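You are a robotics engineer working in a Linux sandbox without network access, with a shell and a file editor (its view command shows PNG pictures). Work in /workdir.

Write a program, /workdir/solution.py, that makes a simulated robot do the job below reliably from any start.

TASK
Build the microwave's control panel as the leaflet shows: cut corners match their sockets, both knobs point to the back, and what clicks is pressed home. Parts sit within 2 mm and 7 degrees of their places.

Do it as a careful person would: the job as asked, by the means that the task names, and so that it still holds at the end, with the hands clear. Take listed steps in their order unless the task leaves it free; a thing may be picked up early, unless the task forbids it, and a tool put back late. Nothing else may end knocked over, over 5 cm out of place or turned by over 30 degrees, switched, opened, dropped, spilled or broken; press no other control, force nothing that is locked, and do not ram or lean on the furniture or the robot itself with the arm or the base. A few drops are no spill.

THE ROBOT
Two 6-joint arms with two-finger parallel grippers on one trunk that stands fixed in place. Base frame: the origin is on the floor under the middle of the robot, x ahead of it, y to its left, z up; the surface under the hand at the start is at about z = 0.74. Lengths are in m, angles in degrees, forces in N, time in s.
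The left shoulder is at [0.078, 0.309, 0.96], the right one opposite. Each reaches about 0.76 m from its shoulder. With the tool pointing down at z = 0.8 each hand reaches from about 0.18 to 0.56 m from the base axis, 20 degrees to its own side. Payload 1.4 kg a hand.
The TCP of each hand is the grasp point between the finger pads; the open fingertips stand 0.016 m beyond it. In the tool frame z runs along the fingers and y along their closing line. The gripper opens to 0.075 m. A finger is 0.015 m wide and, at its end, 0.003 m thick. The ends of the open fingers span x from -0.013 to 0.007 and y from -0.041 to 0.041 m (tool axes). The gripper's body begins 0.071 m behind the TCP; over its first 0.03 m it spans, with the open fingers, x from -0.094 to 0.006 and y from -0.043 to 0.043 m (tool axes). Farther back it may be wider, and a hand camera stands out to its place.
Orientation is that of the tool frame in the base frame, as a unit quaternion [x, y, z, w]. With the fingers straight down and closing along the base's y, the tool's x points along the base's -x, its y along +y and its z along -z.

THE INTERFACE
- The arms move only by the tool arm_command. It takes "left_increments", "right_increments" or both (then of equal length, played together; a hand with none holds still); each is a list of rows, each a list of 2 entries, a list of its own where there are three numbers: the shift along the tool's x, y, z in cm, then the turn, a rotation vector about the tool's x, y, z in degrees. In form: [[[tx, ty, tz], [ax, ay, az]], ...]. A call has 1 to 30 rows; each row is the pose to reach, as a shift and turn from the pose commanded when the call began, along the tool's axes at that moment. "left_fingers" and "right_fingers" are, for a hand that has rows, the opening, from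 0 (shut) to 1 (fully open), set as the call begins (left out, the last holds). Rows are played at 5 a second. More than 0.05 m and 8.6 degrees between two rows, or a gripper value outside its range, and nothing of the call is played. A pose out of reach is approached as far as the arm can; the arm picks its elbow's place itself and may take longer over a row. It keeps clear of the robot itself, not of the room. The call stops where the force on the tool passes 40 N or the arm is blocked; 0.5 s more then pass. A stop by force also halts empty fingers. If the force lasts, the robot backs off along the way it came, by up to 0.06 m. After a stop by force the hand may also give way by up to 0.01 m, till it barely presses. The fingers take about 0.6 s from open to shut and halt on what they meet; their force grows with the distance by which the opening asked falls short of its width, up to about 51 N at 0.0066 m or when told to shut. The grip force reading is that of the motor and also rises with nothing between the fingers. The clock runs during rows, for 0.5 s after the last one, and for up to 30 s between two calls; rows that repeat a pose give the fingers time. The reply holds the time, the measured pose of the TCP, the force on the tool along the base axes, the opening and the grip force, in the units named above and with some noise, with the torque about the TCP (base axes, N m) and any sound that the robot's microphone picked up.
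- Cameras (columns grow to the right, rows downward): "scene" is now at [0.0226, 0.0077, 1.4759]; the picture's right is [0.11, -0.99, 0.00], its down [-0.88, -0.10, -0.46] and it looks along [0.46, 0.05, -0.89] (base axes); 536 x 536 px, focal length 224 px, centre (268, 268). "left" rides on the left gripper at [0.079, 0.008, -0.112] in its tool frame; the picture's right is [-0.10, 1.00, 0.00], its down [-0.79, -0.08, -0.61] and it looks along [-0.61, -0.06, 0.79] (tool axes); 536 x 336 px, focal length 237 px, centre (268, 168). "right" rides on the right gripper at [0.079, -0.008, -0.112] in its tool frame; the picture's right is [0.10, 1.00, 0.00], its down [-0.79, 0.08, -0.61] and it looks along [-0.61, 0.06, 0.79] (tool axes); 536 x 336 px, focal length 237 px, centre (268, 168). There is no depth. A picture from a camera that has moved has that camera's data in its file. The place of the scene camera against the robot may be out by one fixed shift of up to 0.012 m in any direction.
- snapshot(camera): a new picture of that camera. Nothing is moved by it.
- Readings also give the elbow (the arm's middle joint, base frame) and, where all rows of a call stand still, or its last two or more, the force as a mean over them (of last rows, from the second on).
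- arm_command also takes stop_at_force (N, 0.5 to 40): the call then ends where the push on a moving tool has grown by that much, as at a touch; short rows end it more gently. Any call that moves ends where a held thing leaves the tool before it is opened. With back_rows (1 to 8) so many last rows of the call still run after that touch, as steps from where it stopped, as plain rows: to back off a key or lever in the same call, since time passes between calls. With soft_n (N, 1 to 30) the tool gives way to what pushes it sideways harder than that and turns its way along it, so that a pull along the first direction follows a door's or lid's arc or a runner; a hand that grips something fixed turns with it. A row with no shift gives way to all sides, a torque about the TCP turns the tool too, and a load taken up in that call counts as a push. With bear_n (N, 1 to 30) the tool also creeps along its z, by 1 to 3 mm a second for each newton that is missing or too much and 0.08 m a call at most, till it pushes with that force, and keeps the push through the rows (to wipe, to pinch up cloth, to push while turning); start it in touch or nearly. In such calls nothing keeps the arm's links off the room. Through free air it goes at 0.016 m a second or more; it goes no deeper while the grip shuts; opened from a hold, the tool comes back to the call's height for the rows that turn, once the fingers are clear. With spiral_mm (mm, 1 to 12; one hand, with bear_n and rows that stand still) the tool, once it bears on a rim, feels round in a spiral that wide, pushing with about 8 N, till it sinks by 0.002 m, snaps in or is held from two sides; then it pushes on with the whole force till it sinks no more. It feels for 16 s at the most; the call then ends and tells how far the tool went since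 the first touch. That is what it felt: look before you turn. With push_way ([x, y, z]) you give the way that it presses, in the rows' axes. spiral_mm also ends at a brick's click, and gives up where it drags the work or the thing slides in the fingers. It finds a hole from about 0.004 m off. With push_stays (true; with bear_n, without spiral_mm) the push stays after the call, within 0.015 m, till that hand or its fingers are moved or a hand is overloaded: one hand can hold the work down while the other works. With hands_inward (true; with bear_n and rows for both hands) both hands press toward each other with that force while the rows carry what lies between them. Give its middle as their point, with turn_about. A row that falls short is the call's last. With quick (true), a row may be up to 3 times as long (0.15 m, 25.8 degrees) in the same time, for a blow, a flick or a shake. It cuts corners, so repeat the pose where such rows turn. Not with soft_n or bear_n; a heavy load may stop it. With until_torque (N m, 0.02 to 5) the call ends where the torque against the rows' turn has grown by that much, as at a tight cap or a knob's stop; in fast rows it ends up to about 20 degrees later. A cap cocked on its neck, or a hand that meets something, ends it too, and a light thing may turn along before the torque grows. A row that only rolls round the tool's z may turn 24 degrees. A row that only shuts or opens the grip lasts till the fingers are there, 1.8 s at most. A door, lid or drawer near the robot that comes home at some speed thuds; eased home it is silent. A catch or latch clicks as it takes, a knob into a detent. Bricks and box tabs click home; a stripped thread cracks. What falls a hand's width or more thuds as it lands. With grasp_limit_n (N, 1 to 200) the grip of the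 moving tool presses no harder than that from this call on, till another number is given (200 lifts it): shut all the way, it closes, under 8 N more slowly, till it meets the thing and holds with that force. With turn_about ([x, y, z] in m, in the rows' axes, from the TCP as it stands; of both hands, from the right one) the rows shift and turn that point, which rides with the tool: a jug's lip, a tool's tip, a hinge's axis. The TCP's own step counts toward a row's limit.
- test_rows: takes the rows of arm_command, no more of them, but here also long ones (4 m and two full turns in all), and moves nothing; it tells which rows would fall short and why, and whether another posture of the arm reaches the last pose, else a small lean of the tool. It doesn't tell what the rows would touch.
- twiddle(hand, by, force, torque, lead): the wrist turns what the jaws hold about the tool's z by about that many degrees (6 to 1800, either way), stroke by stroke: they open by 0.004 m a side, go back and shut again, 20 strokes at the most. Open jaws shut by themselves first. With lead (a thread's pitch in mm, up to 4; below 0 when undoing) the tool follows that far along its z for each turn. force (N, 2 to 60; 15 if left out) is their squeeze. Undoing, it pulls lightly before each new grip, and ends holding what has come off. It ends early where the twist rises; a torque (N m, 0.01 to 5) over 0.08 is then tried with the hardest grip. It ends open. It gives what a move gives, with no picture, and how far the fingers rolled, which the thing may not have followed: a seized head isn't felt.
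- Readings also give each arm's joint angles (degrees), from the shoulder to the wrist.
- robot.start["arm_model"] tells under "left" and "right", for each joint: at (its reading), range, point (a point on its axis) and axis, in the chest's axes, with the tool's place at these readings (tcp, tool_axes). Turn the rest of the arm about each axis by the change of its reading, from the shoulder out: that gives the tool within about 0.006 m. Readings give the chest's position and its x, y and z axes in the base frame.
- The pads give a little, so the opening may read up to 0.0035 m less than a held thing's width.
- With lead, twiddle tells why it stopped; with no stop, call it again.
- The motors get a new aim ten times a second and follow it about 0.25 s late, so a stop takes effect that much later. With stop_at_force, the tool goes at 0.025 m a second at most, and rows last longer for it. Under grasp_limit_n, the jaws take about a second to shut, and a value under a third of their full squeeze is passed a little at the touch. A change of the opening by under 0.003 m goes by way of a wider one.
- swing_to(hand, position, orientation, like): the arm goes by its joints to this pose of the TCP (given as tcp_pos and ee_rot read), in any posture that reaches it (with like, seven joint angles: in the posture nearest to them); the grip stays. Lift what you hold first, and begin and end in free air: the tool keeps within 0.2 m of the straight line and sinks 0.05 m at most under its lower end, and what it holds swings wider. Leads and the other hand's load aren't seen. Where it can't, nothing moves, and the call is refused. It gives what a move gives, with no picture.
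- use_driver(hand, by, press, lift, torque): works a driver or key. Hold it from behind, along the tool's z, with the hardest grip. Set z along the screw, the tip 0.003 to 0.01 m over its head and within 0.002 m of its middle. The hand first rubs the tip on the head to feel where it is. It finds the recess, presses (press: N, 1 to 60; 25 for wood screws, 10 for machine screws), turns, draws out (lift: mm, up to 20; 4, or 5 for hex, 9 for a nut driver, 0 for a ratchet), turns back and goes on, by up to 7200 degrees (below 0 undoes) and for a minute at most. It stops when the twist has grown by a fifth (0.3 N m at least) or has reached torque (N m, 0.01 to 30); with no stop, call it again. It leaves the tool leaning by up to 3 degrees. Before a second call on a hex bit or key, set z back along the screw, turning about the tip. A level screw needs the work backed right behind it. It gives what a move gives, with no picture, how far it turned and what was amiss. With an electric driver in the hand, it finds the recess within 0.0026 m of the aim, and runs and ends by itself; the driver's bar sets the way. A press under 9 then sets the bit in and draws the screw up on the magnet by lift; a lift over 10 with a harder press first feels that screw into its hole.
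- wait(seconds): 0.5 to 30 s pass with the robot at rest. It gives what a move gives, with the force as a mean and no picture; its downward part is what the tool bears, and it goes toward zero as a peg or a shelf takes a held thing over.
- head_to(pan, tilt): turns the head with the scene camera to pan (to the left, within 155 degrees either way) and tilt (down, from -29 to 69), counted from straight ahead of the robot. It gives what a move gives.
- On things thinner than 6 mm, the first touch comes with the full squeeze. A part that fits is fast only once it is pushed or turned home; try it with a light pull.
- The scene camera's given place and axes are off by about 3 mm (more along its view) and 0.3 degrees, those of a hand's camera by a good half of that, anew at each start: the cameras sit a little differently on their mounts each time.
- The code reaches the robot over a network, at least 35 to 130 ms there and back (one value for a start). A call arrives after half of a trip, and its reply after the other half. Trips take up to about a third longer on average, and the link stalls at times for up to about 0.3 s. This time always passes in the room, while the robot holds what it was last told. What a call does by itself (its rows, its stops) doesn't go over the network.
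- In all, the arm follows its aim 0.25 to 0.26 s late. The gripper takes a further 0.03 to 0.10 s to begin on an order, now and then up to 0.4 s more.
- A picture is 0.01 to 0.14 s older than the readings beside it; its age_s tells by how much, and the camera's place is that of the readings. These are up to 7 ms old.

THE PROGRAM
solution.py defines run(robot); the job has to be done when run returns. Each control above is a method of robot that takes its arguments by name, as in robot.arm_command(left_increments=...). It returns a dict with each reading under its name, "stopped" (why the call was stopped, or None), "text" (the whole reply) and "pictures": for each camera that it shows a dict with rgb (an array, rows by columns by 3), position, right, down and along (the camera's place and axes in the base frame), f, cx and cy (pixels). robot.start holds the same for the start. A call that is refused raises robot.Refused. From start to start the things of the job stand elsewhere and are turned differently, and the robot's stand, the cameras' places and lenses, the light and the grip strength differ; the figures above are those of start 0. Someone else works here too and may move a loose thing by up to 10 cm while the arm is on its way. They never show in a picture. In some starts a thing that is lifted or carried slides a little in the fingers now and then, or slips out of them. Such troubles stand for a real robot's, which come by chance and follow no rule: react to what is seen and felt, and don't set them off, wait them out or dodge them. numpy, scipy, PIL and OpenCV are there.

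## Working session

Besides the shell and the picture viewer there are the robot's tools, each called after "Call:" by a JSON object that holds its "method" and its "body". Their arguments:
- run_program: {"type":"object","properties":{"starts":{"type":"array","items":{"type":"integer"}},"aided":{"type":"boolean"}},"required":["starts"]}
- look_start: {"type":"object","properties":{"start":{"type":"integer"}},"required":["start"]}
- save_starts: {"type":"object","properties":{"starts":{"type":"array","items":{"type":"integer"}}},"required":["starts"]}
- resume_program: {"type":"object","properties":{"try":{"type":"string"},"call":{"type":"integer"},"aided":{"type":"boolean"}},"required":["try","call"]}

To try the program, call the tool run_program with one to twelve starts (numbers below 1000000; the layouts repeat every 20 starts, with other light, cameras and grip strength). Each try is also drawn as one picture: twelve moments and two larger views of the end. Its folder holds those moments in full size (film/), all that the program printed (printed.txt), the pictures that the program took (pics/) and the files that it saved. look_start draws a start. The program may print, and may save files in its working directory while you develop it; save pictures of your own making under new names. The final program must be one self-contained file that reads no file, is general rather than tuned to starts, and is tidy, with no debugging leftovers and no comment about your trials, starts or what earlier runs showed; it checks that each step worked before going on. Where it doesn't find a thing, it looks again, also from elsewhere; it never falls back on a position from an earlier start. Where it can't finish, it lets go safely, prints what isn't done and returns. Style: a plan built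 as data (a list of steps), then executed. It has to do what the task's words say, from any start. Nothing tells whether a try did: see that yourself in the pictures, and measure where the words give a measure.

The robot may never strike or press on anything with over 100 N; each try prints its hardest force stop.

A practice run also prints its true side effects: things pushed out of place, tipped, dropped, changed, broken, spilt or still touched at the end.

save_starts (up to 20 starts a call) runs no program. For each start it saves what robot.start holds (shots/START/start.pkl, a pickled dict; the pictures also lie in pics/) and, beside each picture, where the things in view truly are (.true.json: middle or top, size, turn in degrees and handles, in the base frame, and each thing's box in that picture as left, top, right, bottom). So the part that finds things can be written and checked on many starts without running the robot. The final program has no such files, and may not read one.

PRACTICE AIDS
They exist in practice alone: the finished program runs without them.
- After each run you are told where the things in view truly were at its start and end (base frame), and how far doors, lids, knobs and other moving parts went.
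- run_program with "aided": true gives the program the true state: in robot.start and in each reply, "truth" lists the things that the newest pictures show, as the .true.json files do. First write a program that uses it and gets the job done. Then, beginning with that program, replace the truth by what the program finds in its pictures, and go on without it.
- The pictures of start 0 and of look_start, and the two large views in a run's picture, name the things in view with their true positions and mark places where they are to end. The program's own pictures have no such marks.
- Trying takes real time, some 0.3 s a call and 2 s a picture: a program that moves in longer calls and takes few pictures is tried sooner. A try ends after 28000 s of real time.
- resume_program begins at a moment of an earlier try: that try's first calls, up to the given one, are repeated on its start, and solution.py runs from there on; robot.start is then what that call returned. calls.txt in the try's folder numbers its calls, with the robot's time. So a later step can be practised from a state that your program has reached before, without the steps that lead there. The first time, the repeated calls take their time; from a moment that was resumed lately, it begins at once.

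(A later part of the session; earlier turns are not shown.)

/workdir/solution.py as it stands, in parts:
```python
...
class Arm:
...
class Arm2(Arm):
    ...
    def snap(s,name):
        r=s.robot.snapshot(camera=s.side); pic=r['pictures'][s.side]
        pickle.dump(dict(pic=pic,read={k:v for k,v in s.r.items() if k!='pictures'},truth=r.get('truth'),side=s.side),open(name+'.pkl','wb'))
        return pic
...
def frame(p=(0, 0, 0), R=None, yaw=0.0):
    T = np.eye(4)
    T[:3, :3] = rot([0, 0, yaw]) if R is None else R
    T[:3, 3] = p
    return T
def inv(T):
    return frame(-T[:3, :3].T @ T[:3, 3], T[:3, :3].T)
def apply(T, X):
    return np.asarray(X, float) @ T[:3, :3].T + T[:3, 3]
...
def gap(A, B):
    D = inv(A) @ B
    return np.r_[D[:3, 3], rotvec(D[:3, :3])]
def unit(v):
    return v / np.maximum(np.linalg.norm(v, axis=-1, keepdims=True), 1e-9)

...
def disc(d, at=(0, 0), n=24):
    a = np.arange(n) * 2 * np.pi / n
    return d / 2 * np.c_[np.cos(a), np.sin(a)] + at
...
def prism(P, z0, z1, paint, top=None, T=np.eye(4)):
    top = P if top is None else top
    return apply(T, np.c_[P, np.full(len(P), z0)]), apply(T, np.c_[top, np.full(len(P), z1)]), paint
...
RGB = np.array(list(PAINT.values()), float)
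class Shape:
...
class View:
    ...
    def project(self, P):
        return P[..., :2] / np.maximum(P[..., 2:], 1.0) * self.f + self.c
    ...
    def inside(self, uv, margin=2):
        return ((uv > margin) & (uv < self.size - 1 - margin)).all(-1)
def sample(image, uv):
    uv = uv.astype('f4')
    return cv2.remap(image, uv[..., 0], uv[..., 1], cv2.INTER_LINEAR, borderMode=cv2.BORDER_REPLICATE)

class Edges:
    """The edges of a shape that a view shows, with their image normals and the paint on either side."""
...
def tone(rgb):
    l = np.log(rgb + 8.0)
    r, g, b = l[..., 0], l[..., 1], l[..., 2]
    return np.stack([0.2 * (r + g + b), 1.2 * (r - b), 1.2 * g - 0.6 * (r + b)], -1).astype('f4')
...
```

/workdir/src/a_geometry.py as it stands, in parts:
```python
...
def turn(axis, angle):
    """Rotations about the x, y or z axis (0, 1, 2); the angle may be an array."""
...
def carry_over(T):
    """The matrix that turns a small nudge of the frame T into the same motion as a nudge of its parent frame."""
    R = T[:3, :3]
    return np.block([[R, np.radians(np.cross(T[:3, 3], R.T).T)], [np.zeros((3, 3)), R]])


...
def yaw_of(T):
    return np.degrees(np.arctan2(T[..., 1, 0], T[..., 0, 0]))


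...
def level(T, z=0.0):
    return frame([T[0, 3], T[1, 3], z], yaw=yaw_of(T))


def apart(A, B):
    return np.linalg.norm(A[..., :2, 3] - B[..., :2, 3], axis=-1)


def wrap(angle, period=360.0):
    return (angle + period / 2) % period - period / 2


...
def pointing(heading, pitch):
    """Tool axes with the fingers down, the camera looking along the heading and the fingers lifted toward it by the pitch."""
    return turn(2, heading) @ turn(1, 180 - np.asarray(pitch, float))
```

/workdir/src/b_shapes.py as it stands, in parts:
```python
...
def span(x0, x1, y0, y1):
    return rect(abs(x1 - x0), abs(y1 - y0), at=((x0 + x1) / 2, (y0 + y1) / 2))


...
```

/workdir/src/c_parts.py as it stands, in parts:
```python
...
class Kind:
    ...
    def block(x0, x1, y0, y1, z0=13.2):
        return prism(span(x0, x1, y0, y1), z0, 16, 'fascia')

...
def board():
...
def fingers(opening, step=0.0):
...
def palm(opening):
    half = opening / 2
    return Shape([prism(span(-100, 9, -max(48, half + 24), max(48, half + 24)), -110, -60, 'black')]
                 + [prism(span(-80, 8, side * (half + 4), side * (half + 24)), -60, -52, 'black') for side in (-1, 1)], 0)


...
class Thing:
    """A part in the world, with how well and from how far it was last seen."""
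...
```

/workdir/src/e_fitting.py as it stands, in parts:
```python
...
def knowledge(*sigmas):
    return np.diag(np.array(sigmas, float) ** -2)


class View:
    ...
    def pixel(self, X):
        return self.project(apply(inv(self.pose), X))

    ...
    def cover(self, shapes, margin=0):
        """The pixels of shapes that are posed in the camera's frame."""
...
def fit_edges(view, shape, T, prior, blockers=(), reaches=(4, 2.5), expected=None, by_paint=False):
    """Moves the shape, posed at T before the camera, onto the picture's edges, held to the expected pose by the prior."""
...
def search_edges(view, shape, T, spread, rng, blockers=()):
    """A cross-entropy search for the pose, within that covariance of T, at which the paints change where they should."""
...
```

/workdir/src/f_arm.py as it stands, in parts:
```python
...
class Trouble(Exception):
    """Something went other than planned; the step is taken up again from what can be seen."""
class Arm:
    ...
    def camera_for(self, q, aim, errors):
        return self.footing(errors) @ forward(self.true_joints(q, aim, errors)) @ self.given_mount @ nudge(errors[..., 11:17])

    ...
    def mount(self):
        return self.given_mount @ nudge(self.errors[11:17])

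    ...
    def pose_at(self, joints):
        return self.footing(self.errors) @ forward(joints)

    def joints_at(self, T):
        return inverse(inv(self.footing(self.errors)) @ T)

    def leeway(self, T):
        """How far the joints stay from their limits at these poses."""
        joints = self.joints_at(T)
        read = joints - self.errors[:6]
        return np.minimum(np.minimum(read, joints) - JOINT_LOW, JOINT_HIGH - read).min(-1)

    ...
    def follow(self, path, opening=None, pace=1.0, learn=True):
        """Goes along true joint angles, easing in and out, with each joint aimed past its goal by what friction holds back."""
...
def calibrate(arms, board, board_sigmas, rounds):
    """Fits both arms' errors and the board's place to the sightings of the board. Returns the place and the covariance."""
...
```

```bash
cd /workdir; cat > src/g_seeing.py <<'E'
# ---------------------------------------------------------------- finding things in pictures

WORK_AREA = np.array([[160.0, -640.0], [810.0, 640.0]])


class Colours:
    """Sorts the pixels that show the free table, or something on it, by how they differ from the table around them."""

    def __init__(self, view, hidden):
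        self.view = view
        grid = np.stack(np.meshgrid(*(np.arange(n, dtype='f4') for n in view.size)), -1)
        ground = view.ground(grid, 15.0)[..., :2]
        self.open = ((ground > WORK_AREA[0]) & (ground < WORK_AREA[1])).all(-1) & ~view.cover(view.blockers + hidden, 3)
        soft = cv2.GaussianBlur(view.tone, (0, 0), 0.7)
        bluish = self.open & (soft[..., 1] < np.percentile(soft[self.open][:, 1] if self.open.any() else 0, 30) + 0.1)
        usual = np.median(soft[bluish], 0) if bluish.any() else tone(RGB[0])
        plain = (self.open & (np.abs(soft - usual) < [0.6, 0.12, 0.06]).all(-1)).astype('f4')[..., None]
        table = ((cv2.blur(soft * plain, (61, 61)) + 0.03 * usual) / (cv2.blur(plain, (61, 61))[..., None] + 0.03))
        light, warm, green = np.moveaxis(soft - table, -1, 0)
        neutral = (warm < 0.4) & (np.abs(green) < 0.3)
        classes = dict(red=green < -0.25, green=green > 0.42, warm=(warm > 0.62) & (green > -0.25), blue=warm < -0.25,
                       zinc=(warm > 0.36) & (warm < 0.68) & (np.abs(green) < 0.2), white=neutral & (warm > 0.1) & (light > 0.03),
                       dark=neutral & (light < -0.1) & ((warm > 0.11) | (light < -0.75)))
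        self.classes = {name: mask & self.open for name, mask in classes.items()}
        self.filled = self.open & (np.any(list(classes.values()), 0) | (warm > 0.12))

    def blobs(self, colour):
        """The pixels of each patch of that colour, with its holes filled."""
        mask = cv2.morphologyEx(self.classes[colour].astype('u1'), cv2.MORPH_OPEN, np.ones((2, 2), 'u1'), anchor=(0, 0))
        mask = cv2.morphologyEx(mask, cv2.MORPH_CLOSE, np.ones((3, 3), 'u1'))
        for contour in cv2.findContours(mask, cv2.RETR_EXTERNAL, cv2.CHAIN_APPROX_SIMPLE)[0]:
            if cv2.contourArea(contour) > 14:
                patch = cv2.drawContours(np.zeros_like(mask), [contour], 0, 1, cv2.FILLED)
                yield np.argwhere(patch)[:, ::-1].astype(float)

    def agreement(self, kind, pose, blob=None):
        """The share of the part's outline that is in the open, and how well that share is filled by the blob alone."""
        outline = self.view.cover([(kind.shape, inv(self.view.pose) @ pose)])
        uv = self.view.pixel(apply(pose, kind.shape.corners))
        seen = outline & self.open
        shown = seen.sum() / max(1, outline.sum()) * self.view.inside(uv, 0).mean()
        if not seen.any():
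            return 0.0, 0.0
        inner = cv2.erode(seen.astype('u1'), np.ones((3, 3), 'u1')) > 0
        match = self.filled[inner if inner.any() else seen].mean()
        if blob is not None:
            match *= outline[blob[:, 1].astype(int), blob[:, 0].astype(int)].mean()
        return shown, match


def best_placings(colours, kind, poses, shifts):
    """For each pose, its shift along the table at which the picture changes colour most as the part's edges would make it."""
    view, found = colours.view, []
    scale = np.array([0.7, 1.2, 1.2], 'f4')
    blur = max(0.8, 1.0 * view.focus / np.linalg.norm(poses[0][:3, 3] - view.pose[:3, 3]))
    soft = cv2.GaussianBlur(np.dstack([view.tone, colours.open.astype('f4')]), (0, 0), blur * 0.7)
    for pose in poses:
        edges = Edges(view, kind.shape, inv(view.pose) @ pose, margin=-400)
        chosen = np.flatnonzero(edges.painted)
        chosen = chosen[::len(chosen) // 130 + 1]
        if len(chosen) < 8:
            continue
        paints, normal = edges.paints[:, chosen], edges.normal[chosen]
        way = unit((tone(RGB)[paints[1]] - tone(RGB)[paints[0]]) * scale) * scale
        uv = view.project(edges.P[chosen] + (shifts @ view.pose[:3, :3])[:, None])
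        after, before = sample(soft, uv + blur * normal), sample(soft, uv - blur * normal)
        step = np.tanh(((after - before)[..., :3] * way).sum(2) / 0.25)
        score = np.where(view.inside(uv) & (np.minimum(after, before)[..., 3] > 0.9), step - 0.15, 0).mean(1)
        found.append((score.max(), frame(shifts[score.argmax()]) @ pose))
    return [pose for _, pose in sorted(found, key=lambda entry: -entry[0])]


def refit(view, kind, pose, blockers=(), reaches=(3, 2)):
    """Fits a part that stands level, near that pose and at its height."""
    fit = fit_edges(view, kind.shape, inv(view.pose) @ pose, knowledge(4, 4, 0.4, 0.2, 0.2, 8), blockers, reaches)
    fit.pose = view.pose @ fit.pose
    return fit


def match(colours, kind, blob, height=0.0):
    """The best reading of a blob as a part of that kind standing at that height, or None."""
    view = colours.view
    points = view.ground(blob, height + 0.6 * min(kind.size[2], 22))
    middle = np.r_[points[:, :2].mean(0), height]
    outline = view.cover([(kind.shape, inv(view.pose) @ frame(middle))]).sum()
    if not (0.05 if kind is FASCIA else 0.22) < len(blob) / max(outline, 1) < (4 if kind in (FASCIA, FUSE) else 2.3):
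        return None
    along, across, yaws = np.arange(-7.5, 8, 1.5), np.arange(-7.5, 8, 1.5), np.arange(0, kind.period, 12 if kind.period > 30 else 30)
    axis = 0.0
    if kind is FASCIA:
        values, vectors = np.linalg.eigh(np.cov(points[:, :2].T))
        if values[1] < 15 ** 2:
            return None
        axis = np.degrees(np.arctan2(*vectors[::-1, 1]))
        (x, y), sides, angle = cv2.minAreaRect(points[:, :2].astype('f4'))
        axis = angle + 90 * round(wrap(axis - angle, 180) / 90)
        spare = max(15, 175 - max(sides) / 2)
        middle, along, across = np.array([x, y, height]), np.arange(-spare, spare, 3), np.arange(-15, 16, 2.5)
        yaws = np.add.outer([0, 180], [-3, -1.5, 0, 1.5, 3]).ravel() + axis
    shifts = apply(frame(yaw=axis), [(x, y, 0) for x in along for y in across])
    best = None
    for pose in best_placings(colours, kind, frame(middle, yaw=yaws), shifts)[:3]:
        fit = refit(view, kind, pose)
        shown, agreement = colours.agreement(kind, fit.pose, blob)
        score = fit.support * agreement * min(1, shown / (0.45 if kind is FASCIA else 0.8))
        if best is None or score > best.score:
            best = Thing(kind, fit.pose, score, np.linalg.norm(fit.pose[:3, 3] - view.pose[:3, 3]))
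    return best


class Bench:
    """What is known of the table: the arms' calibration, the board's place and the parts."""

    def __init__(self, robot):
        self.robot = robot
        self.arms = [Arm(robot, side) for side in ('left', 'right')]
        self.board, self.board_sigmas, self.covariance = None, (30, 30, 5), None
        self.things = []
        self.rng = np.random.default_rng(0)

    def loose(self):
        return [thing for thing in self.things if not thing.fitted and all(arm.held is not thing for arm in self.arms)]

    def place_of(self, thing):
        return next((arm.pose @ arm.in_hand for arm in self.arms if arm.held is thing), thing.pose)

    def in_the_way(self, view, things):
        return [(thing.kind.shape, inv(view.pose) @ self.place_of(thing)) for thing in things]

    def look(self, arm):
        """A picture from that arm's camera, posed by the board where it shows and else by the arm's readings."""
        picture = self.robot.snapshot(camera=arm.side)
        trace_truth(picture)  #D
        hand = inv(arm.mount)
        view = View(picture['pictures'][arm.side], arm.pose @ arm.mount, [(fingers(arm.opening), hand), (palm(arm.opening), hand)])
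        if self.board is None:
            self.board = self.spot_board(view)
        view.anchored = self.board is not None and self.anchor(arm, view)
        if not any(other.sightings for other in self.arms):
            self.board = None
        trace_view(self, arm, view)  #D
        return view

    def find_mount(self, arm):
        """Corrects the camera's given place on the hand by where it sees the fingers."""
        picture = self.robot.snapshot(camera=arm.side)['pictures'][arm.side]
        hand, shape = inv(arm.given_mount), fingers(arm.opening, 1.5)
        view = View(picture, arm.pose @ arm.given_mount, [(palm(arm.opening), hand)])
        prior = carry_over(hand).T @ knowledge(1.5, 1.5, 3, 0.2, 0.2, 0.2) @ carry_over(hand)
        near = search_edges(view, shape, hand, np.linalg.inv(prior), self.rng)
        fit = fit_edges(view, shape, near, prior, reaches=(5, 3, 2.5), expected=hand, by_paint=True)
        note('mount', arm.side, gap(arm.given_mount, inv(fit.pose)), fit.support)  #D
        if fit.support > 0.55:
            arm.given_mount = inv(fit.pose)
        return fit.support > 0.55

    @staticmethod
    def spot_board(view):
        """A first guess at the board's place, from a green patch of its size."""
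        green = cv2.morphologyEx((view.tone[..., 2] > 0.3).astype('u1'), cv2.MORPH_CLOSE, np.ones((7, 7), 'u1'))
        for contour in sorted(cv2.findContours(green, cv2.RETR_EXTERNAL, cv2.CHAIN_APPROX_NONE)[0], key=cv2.contourArea)[:-4:-1]:
            (x, y), sides, angle = cv2.minAreaRect(view.ground(contour[:, 0], BOARD_TOP)[:, :2].astype('f4'))
            if 260 < max(sides) < 400 and 35 < min(sides) < 110:
                return frame([x, y, BOARD_TOP], yaw=wrap(angle + 90 * (sides[1] > sides[0]) + 90, 180) - 90)
        return None

    def doubt(self, arm):
        """The covariance of a nudge of the arm's camera, as its calibration has it."""
        first = len(ERROR_SIGMAS) * self.arms.index(arm)
        own = slice(first, first + len(ERROR_SIGMAS))
        spread = np.diag(ERROR_SIGMAS ** 2) if self.covariance is None else self.covariance[own, own]
        J = gap(arm.pose @ arm.mount, arm.camera_for(arm.q, arm.aim, arm.errors + 1e-3 * np.eye(len(ERROR_SIGMAS)))) / 1e-3
        return 2 * J.T @ spread @ J + np.diag([1, 1, 1, 0.25, 0.25, 0.25]) ** 2

    def anchor(self, arm, view):
        T = inv(view.pose) @ self.board
        blockers = self.in_the_way(view, [thing for thing in self.things if apart(self.place_of(thing), self.board) < 260])
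        edges = Edges(view, BOARD, T, view.blockers + blockers)
        if len(edges.uv) < 100 or np.median(edges.P[:, 2]) > 400:
            return False
        across = carry_over(inv(T))
        spread = across @ self.doubt(arm) @ across.T
        if not any(other.sightings for other in self.arms):
            spread = np.diag([12, 12, 15, 4, 4, 3]) ** 2
        elif not arm.sightings:
            spread += np.diag([15, 15, 0, 0, 0, 3]) ** 2
        vague = np.median((edges.J @ spread * edges.J).sum(1)) > 2.5 ** 2
        for attempt in range(5 if vague else 2):
            near = search_edges(view, BOARD, T, spread * (1 if vague else 4), self.rng, blockers) if vague or attempt else T
            fit = fit_edges(view, BOARD, near, np.linalg.inv(spread), blockers, (4, 3, 2.5) if vague else (4, 2.5), T, True)
            if fit.support > 0.55:
                break
        else:
            note('no anchor', arm.side, fit.support, fit.count)  #D
            return False
        note('anchor', arm.side, len(arm.sightings), attempt, fit.support, fit.count, gap(arm.pose, self.board @ inv(fit.pose) @ inv(arm.mount)))  #D
        if not arm.sightings or np.abs(arm.q - arm.sightings[-1][0]).max() > 4:
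            across = carry_over(fit.pose)
            spread = across @ np.linalg.inv(fit.information + 1e-3 * np.eye(6)) @ across.T + np.diag([0.3, 0.3, 0.3, 0.1, 0.1, 0.1]) ** 2
            arm.sightings.append((arm.q, arm.aim, inv(fit.pose), np.linalg.inv(np.linalg.cholesky(spread))))
            del arm.sightings[12:-30]
            self.board, self.covariance = calibrate(self.arms, self.board, self.board_sigmas, 4 if len(arm.sightings) < 6 else 1)
        view.pose = self.board @ inv(fit.pose)
        return True

    def colours(self, view):
        busy = [thing for thing in self.things if thing not in self.loose()]
        T = inv(view.pose) @ self.board
        return Colours(view, [(BOARD, T), (BOLT_TABS, T)] + self.in_the_way(view, busy))

    def survey(self, view, anew=None):
        """Brings the list of loose things up to date. What lies about the pose `anew` is looked at afresh."""
        colours = self.colours(view)
        eye = view.pose[:3, 3]
        for thing in self.loose():
            if np.linalg.norm(thing.pose[:3, 3] - eye) < 1.3 * max(thing.distance, 300):
                shown, filled = colours.agreement(thing.kind, thing.pose)
                if shown > (0.3 if thing.kind is FASCIA else 0.7) and filled < (0.6 if thing.kind is FASCIA else 0.2):
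                    note('gone', thing.kind.name, thing.pose[:2, 3])  #D
                    self.things.remove(thing)
        known, found = self.loose(), []
        for colour in colours.classes:
            for blob in colours.blobs(colour):
                spot = frame(view.ground(blob.mean(0), 10.0))
                distance = np.linalg.norm(spot[:3, 3] - eye)
                there = [thing for thing in known if covers(thing, spot, 8)]
                wanted = anew is not None and (apart(spot, anew) < 45 or any(apart(thing.pose, anew) < 10 for thing in there))
                if distance > 560 or not wanted and any(thing.score > 0.5 and thing.distance < 1.35 * distance for thing in there):
                    continue
                readings = [match(colours, kind, blob) for kind in KINDS if kind.colour == colour]
                best = max(filter(None, readings), key=lambda thing: thing.score, default=None)
                if best is not None and best.score > 0.3:
                    note('  saw', best.kind.name, best.pose[:2, 3], yaw_of(best.pose), best.distance, [r.score for r in readings if r])  #D
                    found.append(best)
        found.sort(key=lambda thing: -thing.score * thing.kind.size[:2].prod() ** 0.2)
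        kept = []
        for thing in found:
            if not any(clash(thing, other) for other in kept) and self.enter(thing, anew):
                kept.append(thing)
                if thing.kind is BLOCK:
                    kept += self.find_fuse(view, thing)
        return colours

    def enter(self, new, anew):
        """Takes a sighting into the list, unless a better one stands in its place."""
        rivals = [thing for thing in self.loose() if clash(thing, new)]
        fresh = anew is not None and any(apart(thing.pose, anew) < 10 for thing in rivals)
        if any(worth(thing) * (0.6 if fresh else 1) > worth(new) for thing in rivals):
            return False
        self.things = [thing for thing in self.things if thing not in rivals] + [new]
        return True

    def find_fuse(self, view, block):
        fit = refit(view, FUSE, level(block.pose, block.pose[2, 3] + GROOVE))
        note('  fuse', fit.support, gap(block.pose, fit.pose))  #D
        self.things = [thing for thing in self.things if thing.fitted or thing.kind is not FUSE or apart(thing.pose, block.pose) > 30
                       or thing not in self.loose()]
        if fit.support < 0.45 or any(thing.kind is FUSE and thing not in self.loose() for thing in self.things):
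            return []
        self.things.append(Thing(FUSE, fit.pose, block.score, block.distance))
        return self.things[-1:]


def worth(thing):
    return thing.score * thing.kind.size[:2].prod() ** 0.15 / max(thing.distance, 200) ** 0.7


def covers(thing, spot, margin):
    return (np.abs((inv(thing.pose) @ spot)[:2, 3]) < thing.kind.size[:2] / 2 + margin).all()


def clash(a, b):
    if {a.kind, b.kind} == {FUSE, BLOCK} and abs(a.pose[2, 3] - b.pose[2, 3]) > GROOVE / 2:
        return False
    return covers(a, b.pose, b.kind.size[:2].min() / 2 - 3) and covers(b, a.pose, a.kind.size[:2].max() / 2)\
        or covers(b, a.pose, a.kind.size[:2].min() / 2 - 3) and covers(a, b.pose, b.kind.size[:2].max() / 2)


E
cat > src/h_planning.py <<'E'
# ---------------------------------------------------------------- planning moves

CELL, GRID_CORNER, GRID_SIZE = 2.0, np.array([-200.0, -900.0]), (600, 900)
TRUNK = Shape([prism(span(-200, 150, -420, 420), 0, 170, 'black')], 0)


class Terrain:
    """The height of what stands on the table, each thing widened by a margin."""

    def __init__(self, board, placed, margin=4.0):
        self.heights = np.zeros(GRID_SIZE, 'f4')
        solids = [apply(T, np.vstack(solid[:2])) for shape, T in [(TRUNK, np.eye(4)), *placed] + ([] if board is None else
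                  [(BOARD, board), (CLIPS, board), (BOLT_TABS, board)]) for solid in shape.solids]
        for corners in sorted(solids, key=lambda corners: corners[:, 2].max()):
            outline = (corners[:, None, :2] + disc(2 * margin, corners=8)).reshape(-1, 2)
            cells = np.round((outline - GRID_CORNER)[:, ::-1] / CELL * 8).astype('i4')
            cv2.fillConvexPoly(self.heights, cv2.convexHull(cells), float(corners[:, 2].max()), shift=3)

    def under(self, points):
        cells = np.round((points[..., :2] - GRID_CORNER) / CELL).astype(int).clip(0, np.array(GRID_SIZE) - 1)
        return self.heights[cells[..., 0], cells[..., 1]]

    def clearance(self, T, points):
        """How far the points of a body at these poses stay above the things, or above the bare table."""
        world = apply(T, points)
        return (world[..., 2] - self.under(world)).min(-1)


def lattice(*axes):
    return np.stack(np.meshgrid(*axes), -1).reshape(-1, 3).astype(float)


HAND_POINTS = np.vstack([lattice([74, 86, 98], [-20, 0, 20], [-106, -134]), lattice([10, 30, 50], [-8, 8], [-108]),
                         lattice([-100, -70, -40, -15, 8], [-46, -23, 0, 23, 46], [-64]), lattice([-75, -12], [-30, 30], [-150, -220])])
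FINGER_POINTS = np.array([(x, y, z) for z, back, front, thick in ((16, -7, 5, 3), (8, -12, 6, 4), (0, -17, 6, 5), (-14, -26, 7, 7),
                          (-26, -41, 7, 12), (-38, -56, 7, 17), (-52, -73, 7, 22)) for x in (back, front) for y in (0, thick)], float)


def hand_points(opening):
    half = FINGER_POINTS + [0, opening / 2, 0]
    return np.vstack([HAND_POINTS, half, half * [1, -1, 1]])


def foot_points(kind):
    width, depth = kind.size[:2]
    return lattice(np.linspace(-width / 2, width / 2, int(width / 11) + 2), np.linspace(-depth / 2, depth / 2, int(depth / 11) + 2), [0])


def travel(arm, goal, terrain, opening=None, headroom=22.0):
    """Goes to a pose by the joints, raised wherever the hand or its load would come near something."""
    if arm.leeway(goal) < -4:
        raise Trouble(f'the {arm.side} arm does not reach there')
    ends = np.array([arm.joints, arm.joints_at(goal)])
    count = int(np.abs(ends[1] - ends[0]).max() / 1.0) + 2
    path = np.linspace(*ends, count)
    points = hand_points(arm.opening) if opening is None else np.vstack([hand_points(arm.opening), hand_points(opening)])
    if arm.held is not None:
        points = np.vstack([points, apply(arm.in_hand, foot_points(arm.held.kind))])
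    points = (points[:, None] + [(0, 0, 0), (7, 7, 0), (-7, -7, 0), (7, -7, 0), (-7, 7, 0)]).reshape(-1, 3)
    poses = arm.pose_at(path)
    along = np.r_[0, np.cumsum(np.linalg.norm(np.diff(apply(poses, points[::20]), axis=0), axis=2).max(1))]
    wanted = np.minimum(headroom, 4 + 0.5 * np.minimum(along, along[-1] - along))
    lift = np.zeros(count)
    for _ in range(3):
        lift += np.maximum(0, wanted - terrain.clearance(arm.pose_at(lifted(path, lift)), points))
        lift = (lift - 0.4 * np.maximum(0, np.abs(along - along[:, None]) - 25)).max(1).clip(0, 160)
    arm.follow(np.vstack([lifted(path, lift), ends[1]]), opening)


def lifted(joints, height):
    """The joint angles with the hand raised by about that height from the shoulder, keeping its direction."""
    reach = UPPER_ARM * np.sin(np.radians(joints[:, 1])) + FOREARM * np.sin(np.radians(joints[:, 1] + joints[:, 2] - FOREARM_BEND))
    angle = np.degrees(height / np.maximum(reach, 150))
    joints = joints + np.outer(angle, [0, -1, 0, 1, 0, 0])
    joints[:, 3] = np.minimum(joints[:, 3], JOINT_HIGH[3] - 5)
    return joints


E
cat > src/x_survey.py <<'E'
def park(bench, arm, terrain):
    travel(arm, arm.pose_at(np.array([35 * arm.outward, 0, 100, 65, 0, 0.0])), terrain)


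def viewpoint(arm, target, heading, pitch, distance, lean):
    """The tool pose whose camera sees the target from that distance, on a line that leans so far from the vertical."""
    R = pointing(heading, pitch)
    eye = target + distance * (turn(2, heading) @ turn(1, -lean))[:, 2]
    return frame(eye - R @ arm.mount[:3, 3], R)


CALIBRATION_VIEWS = ((0, -10, 15, 230, 33), (30, -45, 10, 200, 30), (60, 25, 22, 190, 40), (80, 0, 0, 200, 22), (10, -15, 38, 180, 58),
                     (-10, -85, 22, 180, 45), (70, 0, 5, 290, 42), (90, 50, 20, 170, 42))
SURVEY_VIEWS = ((0, 10, 85, 80, 0, 0), (55, 5, 95, 70, 0, 0), (30, 25, 75, 65, 0, 0), (0, 30, 70, 60, 0, 0), (-30, 15, 85, 70, 0, 0),
                (-55, 0, 100, 75, 0, 0), (-50, 0, 100, 75, 0, -60))


def run(robot):
    bench = Bench(robot)
    terrain = Terrain(None, [])
    for arm in bench.arms:
        bench.find_mount(arm)
        park(bench, arm, terrain)
    for arm in bench.arms:
        s = arm.outward
        for y, heading in ((30, -10), (-60, -25), (120, 0)):
            if bench.board is None:
                travel(arm, viewpoint(arm, np.array([520, s * y, 0]), s * heading, 15, 290, 32), terrain)
                bench.look(arm)
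        for y, heading, pitch, distance, lean in CALIBRATION_VIEWS:
            target = apply(bench.board, [-s * y, 0, 0])
            for more in range(0, 30, 5):
                T = viewpoint(arm, target, s * heading, pitch + more, distance, min(lean + more, 60))
                if arm.leeway(T) > 8:
                    travel(arm, T, terrain, headroom=70)
                    bench.look(arm)
                    break
        park(bench, arm, terrain)
    bench.board_sigmas = (0.01, 0.01, 0.001)
    note('board', bench.board[:2, 3], yaw_of(bench.board), [a.errors for a in bench.arms], [a.friction for a in bench.arms])
    for arm in bench.arms:
        for joints in SURVEY_VIEWS:
            travel(arm, arm.pose_at(np.array(joints) * [arm.outward, 1, 1, 1, -arm.outward, -arm.outward]), terrain, headroom=70)
            bench.survey(bench.look(arm))
        park(bench, arm, terrain)
    report(bench)
    checkpoint(bench)
E
cat > dev/dbg.py <<'E'
import pickle, time, os
np.set_printoptions(precision=2, suppress=True, linewidth=220)
DBG = dict(calls=0, views=0, truth={}, t0=time.time(), last=[])
def fmt(a):
    if isinstance(a, (float, np.floating)): return f'{a:.2f}'
    if isinstance(a, (list, tuple)): return '[' + ' '.join(fmt(x) for x in a) + ']'
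    if isinstance(a, np.ndarray): return '[' + ' '.join(f'{x:.2f}' for x in a.ravel()) + ']'
    return str(a)
def note(*a):
    with open('log.txt', 'a') as f: f.write(f"c{DBG['calls']} v{DBG['views']} " + ' '.join(fmt(x) for x in a) + '\n')
def trace_call(arm, reply):
    DBG['calls'] += 1
    odd = [l for l in reply['text'].split('\n') if 'sound' in l.lower() or 'reach' in l or 'stopped' in l or 'click' in l]
    if odd: note('TEXT', odd)
def trace_truth(r):
    DBG['calls'] += 1
    DBG['last'] = r.get('truth') or []
    for t in DBG['last']: DBG['truth'][(t['name'], tuple(np.round(t['centre'][:2], 2)))] = t
def trace_view(bench, arm, view):
    DBG['views'] += 1
    ok, png = cv2.imencode('.png', view.rgb.astype('u1'))
    pickle.dump(dict(png=png, f=view.focus, pose=view.pose, side=arm.side, mount=arm.mount, opening=arm.opening, board=bench.board, truth=DBG['last'], anchored=view.anchored,
                     held=None if arm.held is None else (arm.held.kind.name, arm.in_hand), things=[(t.kind.name, bench.place_of(t), t.fitted) for t in bench.things]), open(f"v{DBG['views']:03d}.pkl", 'wb'))
def report(bench):
    for t in bench.things: note('THING', t.kind.name, t.pose[:3, 3], yaw_of(t.pose), t.score, t.distance)
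    pickle.dump(list(DBG['truth'].values()), open('truth.pk', 'wb'))
    print(len(bench.things), 'things; missing', [k.name for k in KINDS if sum(t.kind is k for t in bench.things) < 1 + (k is SWITCH)], 'cpu', round(time.process_time()), 'real', round(time.time() - DBG['t0']))
def state_of(bench):
    arms = [{k: v for k, v in a.__dict__.items() if k not in ('robot', 'reply', 'held')} for a in bench.arms]
    return dict(arms=arms, board=bench.board, board_sigmas=bench.board_sigmas, covariance=bench.covariance, things=[(t.kind.name, t.pose, t.score, t.distance, t.fitted) for t in bench.things],
                held=[None if a.held is None else bench.things.index(a.held) for a in bench.arms], calls=DBG['calls'], views=DBG['views'], extra=getattr(bench, 'extra', None))
def checkpoint(bench):
    pickle.dump(state_of(bench), open(f"ck{DBG['calls']:04d}.pk", 'wb')); note('CHECKPOINT')
def restore(bench, path):
    s = pickle.load(open(path, 'rb')); K = {k.name: k for k in KINDS}
    bench.board, bench.board_sigmas, bench.covariance = s['board'], s['board_sigmas'], s['covariance']
    bench.things = [Thing(K[n], *rest) for n, *rest in s['things']]
    for a, d, h in zip(bench.arms, s['arms'], s['held']): a.__dict__.update(d); a.held = None if h is None else bench.things[h]
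    DBG['calls'], DBG['views'] = s['calls'], s['views']
    return s
E
cat > build.sh <<'E'
#!/bin/bash
# usage: build.sh main-file   (debug build)
cd /workdir; cat src/[a-w]_*.py dev/dbg.py "$@" > solution.py; python3 -c "import solution" 
E
chmod +x build.sh; mv src/x_survey.py dev/x_survey.py; sed -i "s/picture = self.robot.snapshot(camera=arm.side)\['pictures'\]\[arm.side\]/picture = self.robot.snapshot(camera=arm.side)['pictures'][arm.side]\n        DBG['calls'] += 1  #D/" src/g_seeing.py; ./build.sh dev/x_survey.py
```

```text
(no output)
```

Call:
{"method": "run_program", "body": {"starts": [0,15], "aided": true}}

```text
start 0: the program ran to its end; ended at 150 s after 70 calls; force stops 0; side effects: none; picture: runs/009_start0/film.png
truly, at the start (base frame, m): power selector middle [0.571, 0.163, 0.758], turned -176.0 degrees; clockwork timer middle [0.347, 0.347, 0.758], turned -66.0 degrees; stop keycap middle [0.683, 0.011, 0.751], turned 75.0 degrees; start keycap middle [0.553, -0.163, 0.751], turned 163.0 degrees; door plunger middle [0.375, -0.255, 0.756], turned -137.0 degrees; display module middle [0.496, 0.216, 0.749], turned -107.0 degrees; relay middle [0.37, 0.099, 0.748], turned -9.0 degrees; buzzer middle [0.342, 0.18, 0.747], turned -49.0 degrees; line fuse middle [0.502, 0.342, 0.755], turned -62.0 degrees; microswitch middle [0.383, -0.164, 0.748], turned -18.0 degrees; fascia middle [0.618, -0.048, 0.748], turned -90.0 degrees; display bezel middle [0.754, -0.238, 0.746], turned -159.0 degrees; small knob middle [0.278, -0.018, 0.749], turned -98.0 degrees; large knob middle [0.547, -0.353, 0.749], turned -42.0 degrees; grooved block middle [0.502, 0.342, 0.747], turned -62.0 degrees
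truly, at the end (base frame, m): power selector middle [0.571, 0.163, 0.758], turned -176.0 degrees; clockwork timer middle [0.347, 0.347, 0.758], turned -66.0 degrees; stop keycap middle [0.683, 0.011, 0.751], turned 75.0 degrees; start keycap middle [0.553, -0.163, 0.751], turned 163.0 degrees; door plunger middle [0.375, -0.255, 0.756], turned -137.0 degrees; display module middle [0.496, 0.216, 0.749], turned -107.0 degrees; relay middle [0.37, 0.099, 0.748], turned -9.0 degrees; microswitch middle [0.49, -0.234, 0.748], turned 51.0 degrees; microswitch middle [0.383, -0.164, 0.748], turned -18.0 degrees; fascia middle [0.618, -0.048, 0.748], turned -90.0 degrees; display bezel middle [0.754, -0.238, 0.746], turned -159.0 degrees; small knob middle [0.278, -0.018, 0.749], turned -98.0 degrees; large knob middle [0.547, -0.353, 0.749], turned -42.0 degrees; grooved block middle [0.502, 0.342, 0.747], turned -62.0 degrees
17 things; missing [] cpu 26 real 139

start 15: the program ran to its end; ended at 150 s after 68 calls; force stops 0; side effects: none; picture: runs/009_start15/film.png
truly, at the start (base frame, m): clockwork timer middle [0.573, 0.189, 0.758], turned 69.0 degrees; stop keycap middle [0.429, -0.347, 0.751], turned -134.0 degrees; start keycap middle [0.588, -0.396, 0.751], turned 122.0 degrees; door plunger middle [0.412, -0.044, 0.756], turned -69.0 degrees; display module middle [0.435, 0.114, 0.749], turned -65.0 degrees; relay middle [0.48, 0.0, 0.748], turned 72.0 degrees; buzzer middle [0.385, 0.146, 0.747], turned -166.0 degrees; line fuse middle [0.446, 0.266, 0.755], turned -56.0 degrees; microswitch middle [0.467, -0.186, 0.748], turned 177.0 degrees; fascia middle [0.709, -0.046, 0.748], turned -102.0 degrees; display bezel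 middle [0.471, -0.055, 0.746], turned 84.0 degrees; small knob middle [0.602, -0.325, 0.749], turned -85.0 degrees; large knob middle [0.501, -0.317, 0.749], turned -26.0 degrees; grooved block middle [0.446, 0.266, 0.747], turned -56.0 degrees
truly, at the end (base frame, m): power selector middle [0.723, 0.305, 0.758], turned 105.0 degrees; clockwork timer middle [0.573, 0.189, 0.758], turned 69.0 degrees; stop keycap middle [0.429, -0.347, 0.751], turned -134.0 degrees; start keycap middle [0.588, -0.396, 0.751], turned 122.0 degrees; door plunger middle [0.412, -0.044, 0.756], turned -69.0 degrees; display module middle [0.435, 0.114, 0.749], turned -65.0 degrees; relay middle [0.48, 0.0, 0.748], turned 72.0 degrees; microswitch middle [0.467, -0.186, 0.748], turned 177.0 degrees; microswitch middle [0.603, -0.204, 0.748], turned -143.0 degrees; fascia middle [0.709, -0.046, 0.748], turned -102.0 degrees; display bezel middle [0.471, -0.055, 0.746], turned 84.0 degrees; small knob middle [0.602, -0.325, 0.749], turned -85.0 degrees; large knob middle [0.501, -0.317, 0.749], turned -26.0 degrees; grooved block middle [0.446, 0.266, 0.747], turned -56.0 degrees
20 things; missing [] cpu 32 real 144
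```

```bash
cd /workdir
grep -v "  saw" runs/009_start15/log.txt | cut -c1-330; grep THING runs/009_start0/log.txt
```

```text
c1 v0 mount left [0.49 1.21 0.49 -0.02 0.00 0.03] 0.80
c3 v0 mount right [1.39 -0.86 2.81 0.09 0.05 -0.08] 0.86
c6 v0 anchor left 0 0 0.79 2169 [-7.10 -6.65 8.58 -0.52 1.08 -0.38]
c8 v1 anchor left 1 0 0.80 2120 [1.02 -0.75 -0.00 -0.23 -0.11 0.26]
c10 v2 anchor left 2 0 0.81 1557 [-1.19 -1.14 -0.19 0.01 0.32 0.14]
c12 v3 anchor left 3 0 0.76 1533 [-1.46 -0.53 0.73 0.31 -0.29 -0.18]
c14 v4 anchor left 4 0 0.80 2073 [0.64 -0.67 -0.80 0.06 -0.01 -0.02]
c16 v5 anchor left 5 0 0.75 2001 [0.48 0.26 0.47 -0.19 0.01 0.35]
c18 v6 anchor left 6 0 0.75 1108 [-1.26 0.23 0.30 0.02 0.24 -0.27]
c20 v7 anchor left 7 0 0.78 1676 [0.31 -0.42 0.03 -0.01 -0.12 -0.09]
c23 v8 anchor right 0 0 0.82 2137 [4.55 -0.57 0.71 -0.01 -2.35 -0.04]
c25 v9 anchor right 1 0 0.80 1475 [-1.02 0.67 -0.64 -0.10 0.25 -0.03]
c27 v10 anchor right 2 0 0.82 1542 [0.04 -0.09 -0.61 -0.23 0.14 0.06]
c29 v11 anchor right 3 0 0.81 2041 [-0.08 0.71 -0.70 -0.31 -0.09 -0.00]
c31 v12 anchor right 4 0 0.75 2006 [2.13 -0.83 -1.04 0.01 -0.10 -0.37]
c33 v13 anchor right 5 0 0.77 1209 [0.30 0.48 1.04 -0.25 0.16 0.21]
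c35 v14 anchor right 6 0 0.80 1786 [-1.56 -0.19 -0.17 -0.17 0.13 0.03]
c37 v15 anchor right 7 0 0.81 1042 [-0.21 0.51 -0.98 -0.15 -0.02 0.17]
c38 v16 board [560.74 -61.37] -88.83 [[1.19 0.08 0.17 1.04 -0.13 -0.52 0.58 0.85 -4.95 0.33 -0.36 0.07 -0.09 0.68 0.13 -0.13 -0.15 0.05 -0.03 -0.01 0.03 -0.01 -0.00] [1.00 -0.00 0.25 -2.50 0.06 -0.46 -0.57 -0.85 -1.71 -0.32 -0.26 -0.17 0.10 0.00 0.11 -0.02 0.10 0.06 -0.03 -0.01 0.03 -0.03 -0.02]] [[0.35 0.90 0.80 0.21 0.39 0.40]
c40 v17   fuse 0.83 [0.24 0.31 11.98 0.03 0.01 0.26]
c46 v19 anchor left 8 0 0.81 1107 [0.40 -4.04 -1.30 0.33 -0.14 -0.51]
c52 v22 anchor left 9 0 0.82 1847 [-0.81 0.19 -0.64 -0.10 -0.02 -0.18]
c61 v26 anchor right 8 0 0.80 1931 [0.00 2.28 1.83 -0.53 0.03 0.13]
c67 v29 anchor right 9 0 0.82 931 [1.76 -0.16 0.25 0.16 0.31 0.04]
c68 v30 THING display module [433.04 127.41 -0.24] -63.50 0.84 446.84
c68 v30 THING bezel [469.81 -36.41 -0.35] 86.32 0.79 546.67
c68 v30 THING door plunger [412.40 -26.17 -0.29] 111.45 0.82 521.43
c68 v30 THING grooved block [443.01 277.31 -0.09] 125.27 0.82 414.40
c68 v30 THING fuse [442.62 277.33 11.89] 125.54 0.82 414.40
c68 v30 THING relay [479.11 17.12 -0.08] 67.44 0.79 518.31
c68 v30 THING buzzer [383.54 158.48 -0.06] -0.75 0.81 418.79
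c68 v30 THING selector [709.76 326.55 -0.20] 103.76 0.77 522.76
c68 v30 THING fascia [715.50 -34.15 0.04] -100.99 0.79 556.00
c68 v30 THING timer [574.02 197.36 -0.18] 70.47 0.85 367.44
c68 v30 THING fascia [149.90 -102.45 0.99] -88.80 0.40 485.44
c68 v30 THING fuse [158.16 154.74 -0.00] -0.76 0.34 384.35
c68 v30 THING large knob [510.67 -313.09 -0.08] -26.15 0.82 450.76
c68 v30 THING stop keycap [439.54 -344.14 -0.03] 49.77 0.81 417.50
c68 v30 THING small knob [613.59 -314.40 -0.12] -83.95 0.83 371.58
c68 v30 THING start keycap [600.49 -385.81 -0.11] 120.72 0.82 372.56
c68 v30 THING microswitch [611.94 -193.54 -0.00] 38.21 0.59 387.04
c68 v30 THING fuse [822.88 -178.57 0.03] 174.90 0.35 538.63
c68 v30 THING microswitch [474.61 -179.28 -0.01] -0.46 0.70 397.03
c68 v30 THING fuse [490.67 -297.08 -0.01] 127.77 0.34 504.08
c68 v30 CHECKPOINT
c70 v31 THING timer [358.02 343.22 -0.15] -67.45 0.87 394.88
c70 v31 THING grooved block [512.89 335.64 -0.05] 116.40 0.86 457.21
c70 v31 THING fuse [512.82 335.28 11.95] 116.26 0.86 457.21
c70 v31 THING relay [375.27 96.08 -0.06] -7.96 0.85 452.56
c70 v31 THING buzzer [348.76 176.93 -0.05] -2.59 0.82 413.82
c70 v31 THING fascia [621.21 -61.40 -0.10] -91.55 0.80 530.90
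c70 v31 THING selector [578.77 150.70 -0.10] -175.99 0.86 391.38
c70 v31 THING display module [503.47 205.47 -0.15] -109.20 0.68 341.10
c70 v31 THING stop keycap [686.89 -2.79 -0.12] 73.83 0.83 526.34
c70 v31 THING microswitch [488.89 -244.80 -0.03] 52.21 0.78 444.69
c70 v31 THING door plunger [373.78 -264.15 -0.05] 40.53 0.59 396.67
c70 v31 THING bezel [752.40 -252.74 -0.15] 20.46 0.82 472.72
c70 v31 THING large knob [543.78 -363.51 -0.18] -43.94 0.82 342.16
c70 v31 THING start keycap [553.11 -173.79 -0.05] 162.23 0.71 367.62
c70 v31 THING large knob [765.19 -184.32 -0.01] 24.38 0.36 495.05
c70 v31 THING small knob [281.43 -23.51 -0.13] -96.68 0.83 382.23
c70 v31 THING microswitch [383.76 -171.25 -0.06] 160.43 0.77 364.38
```

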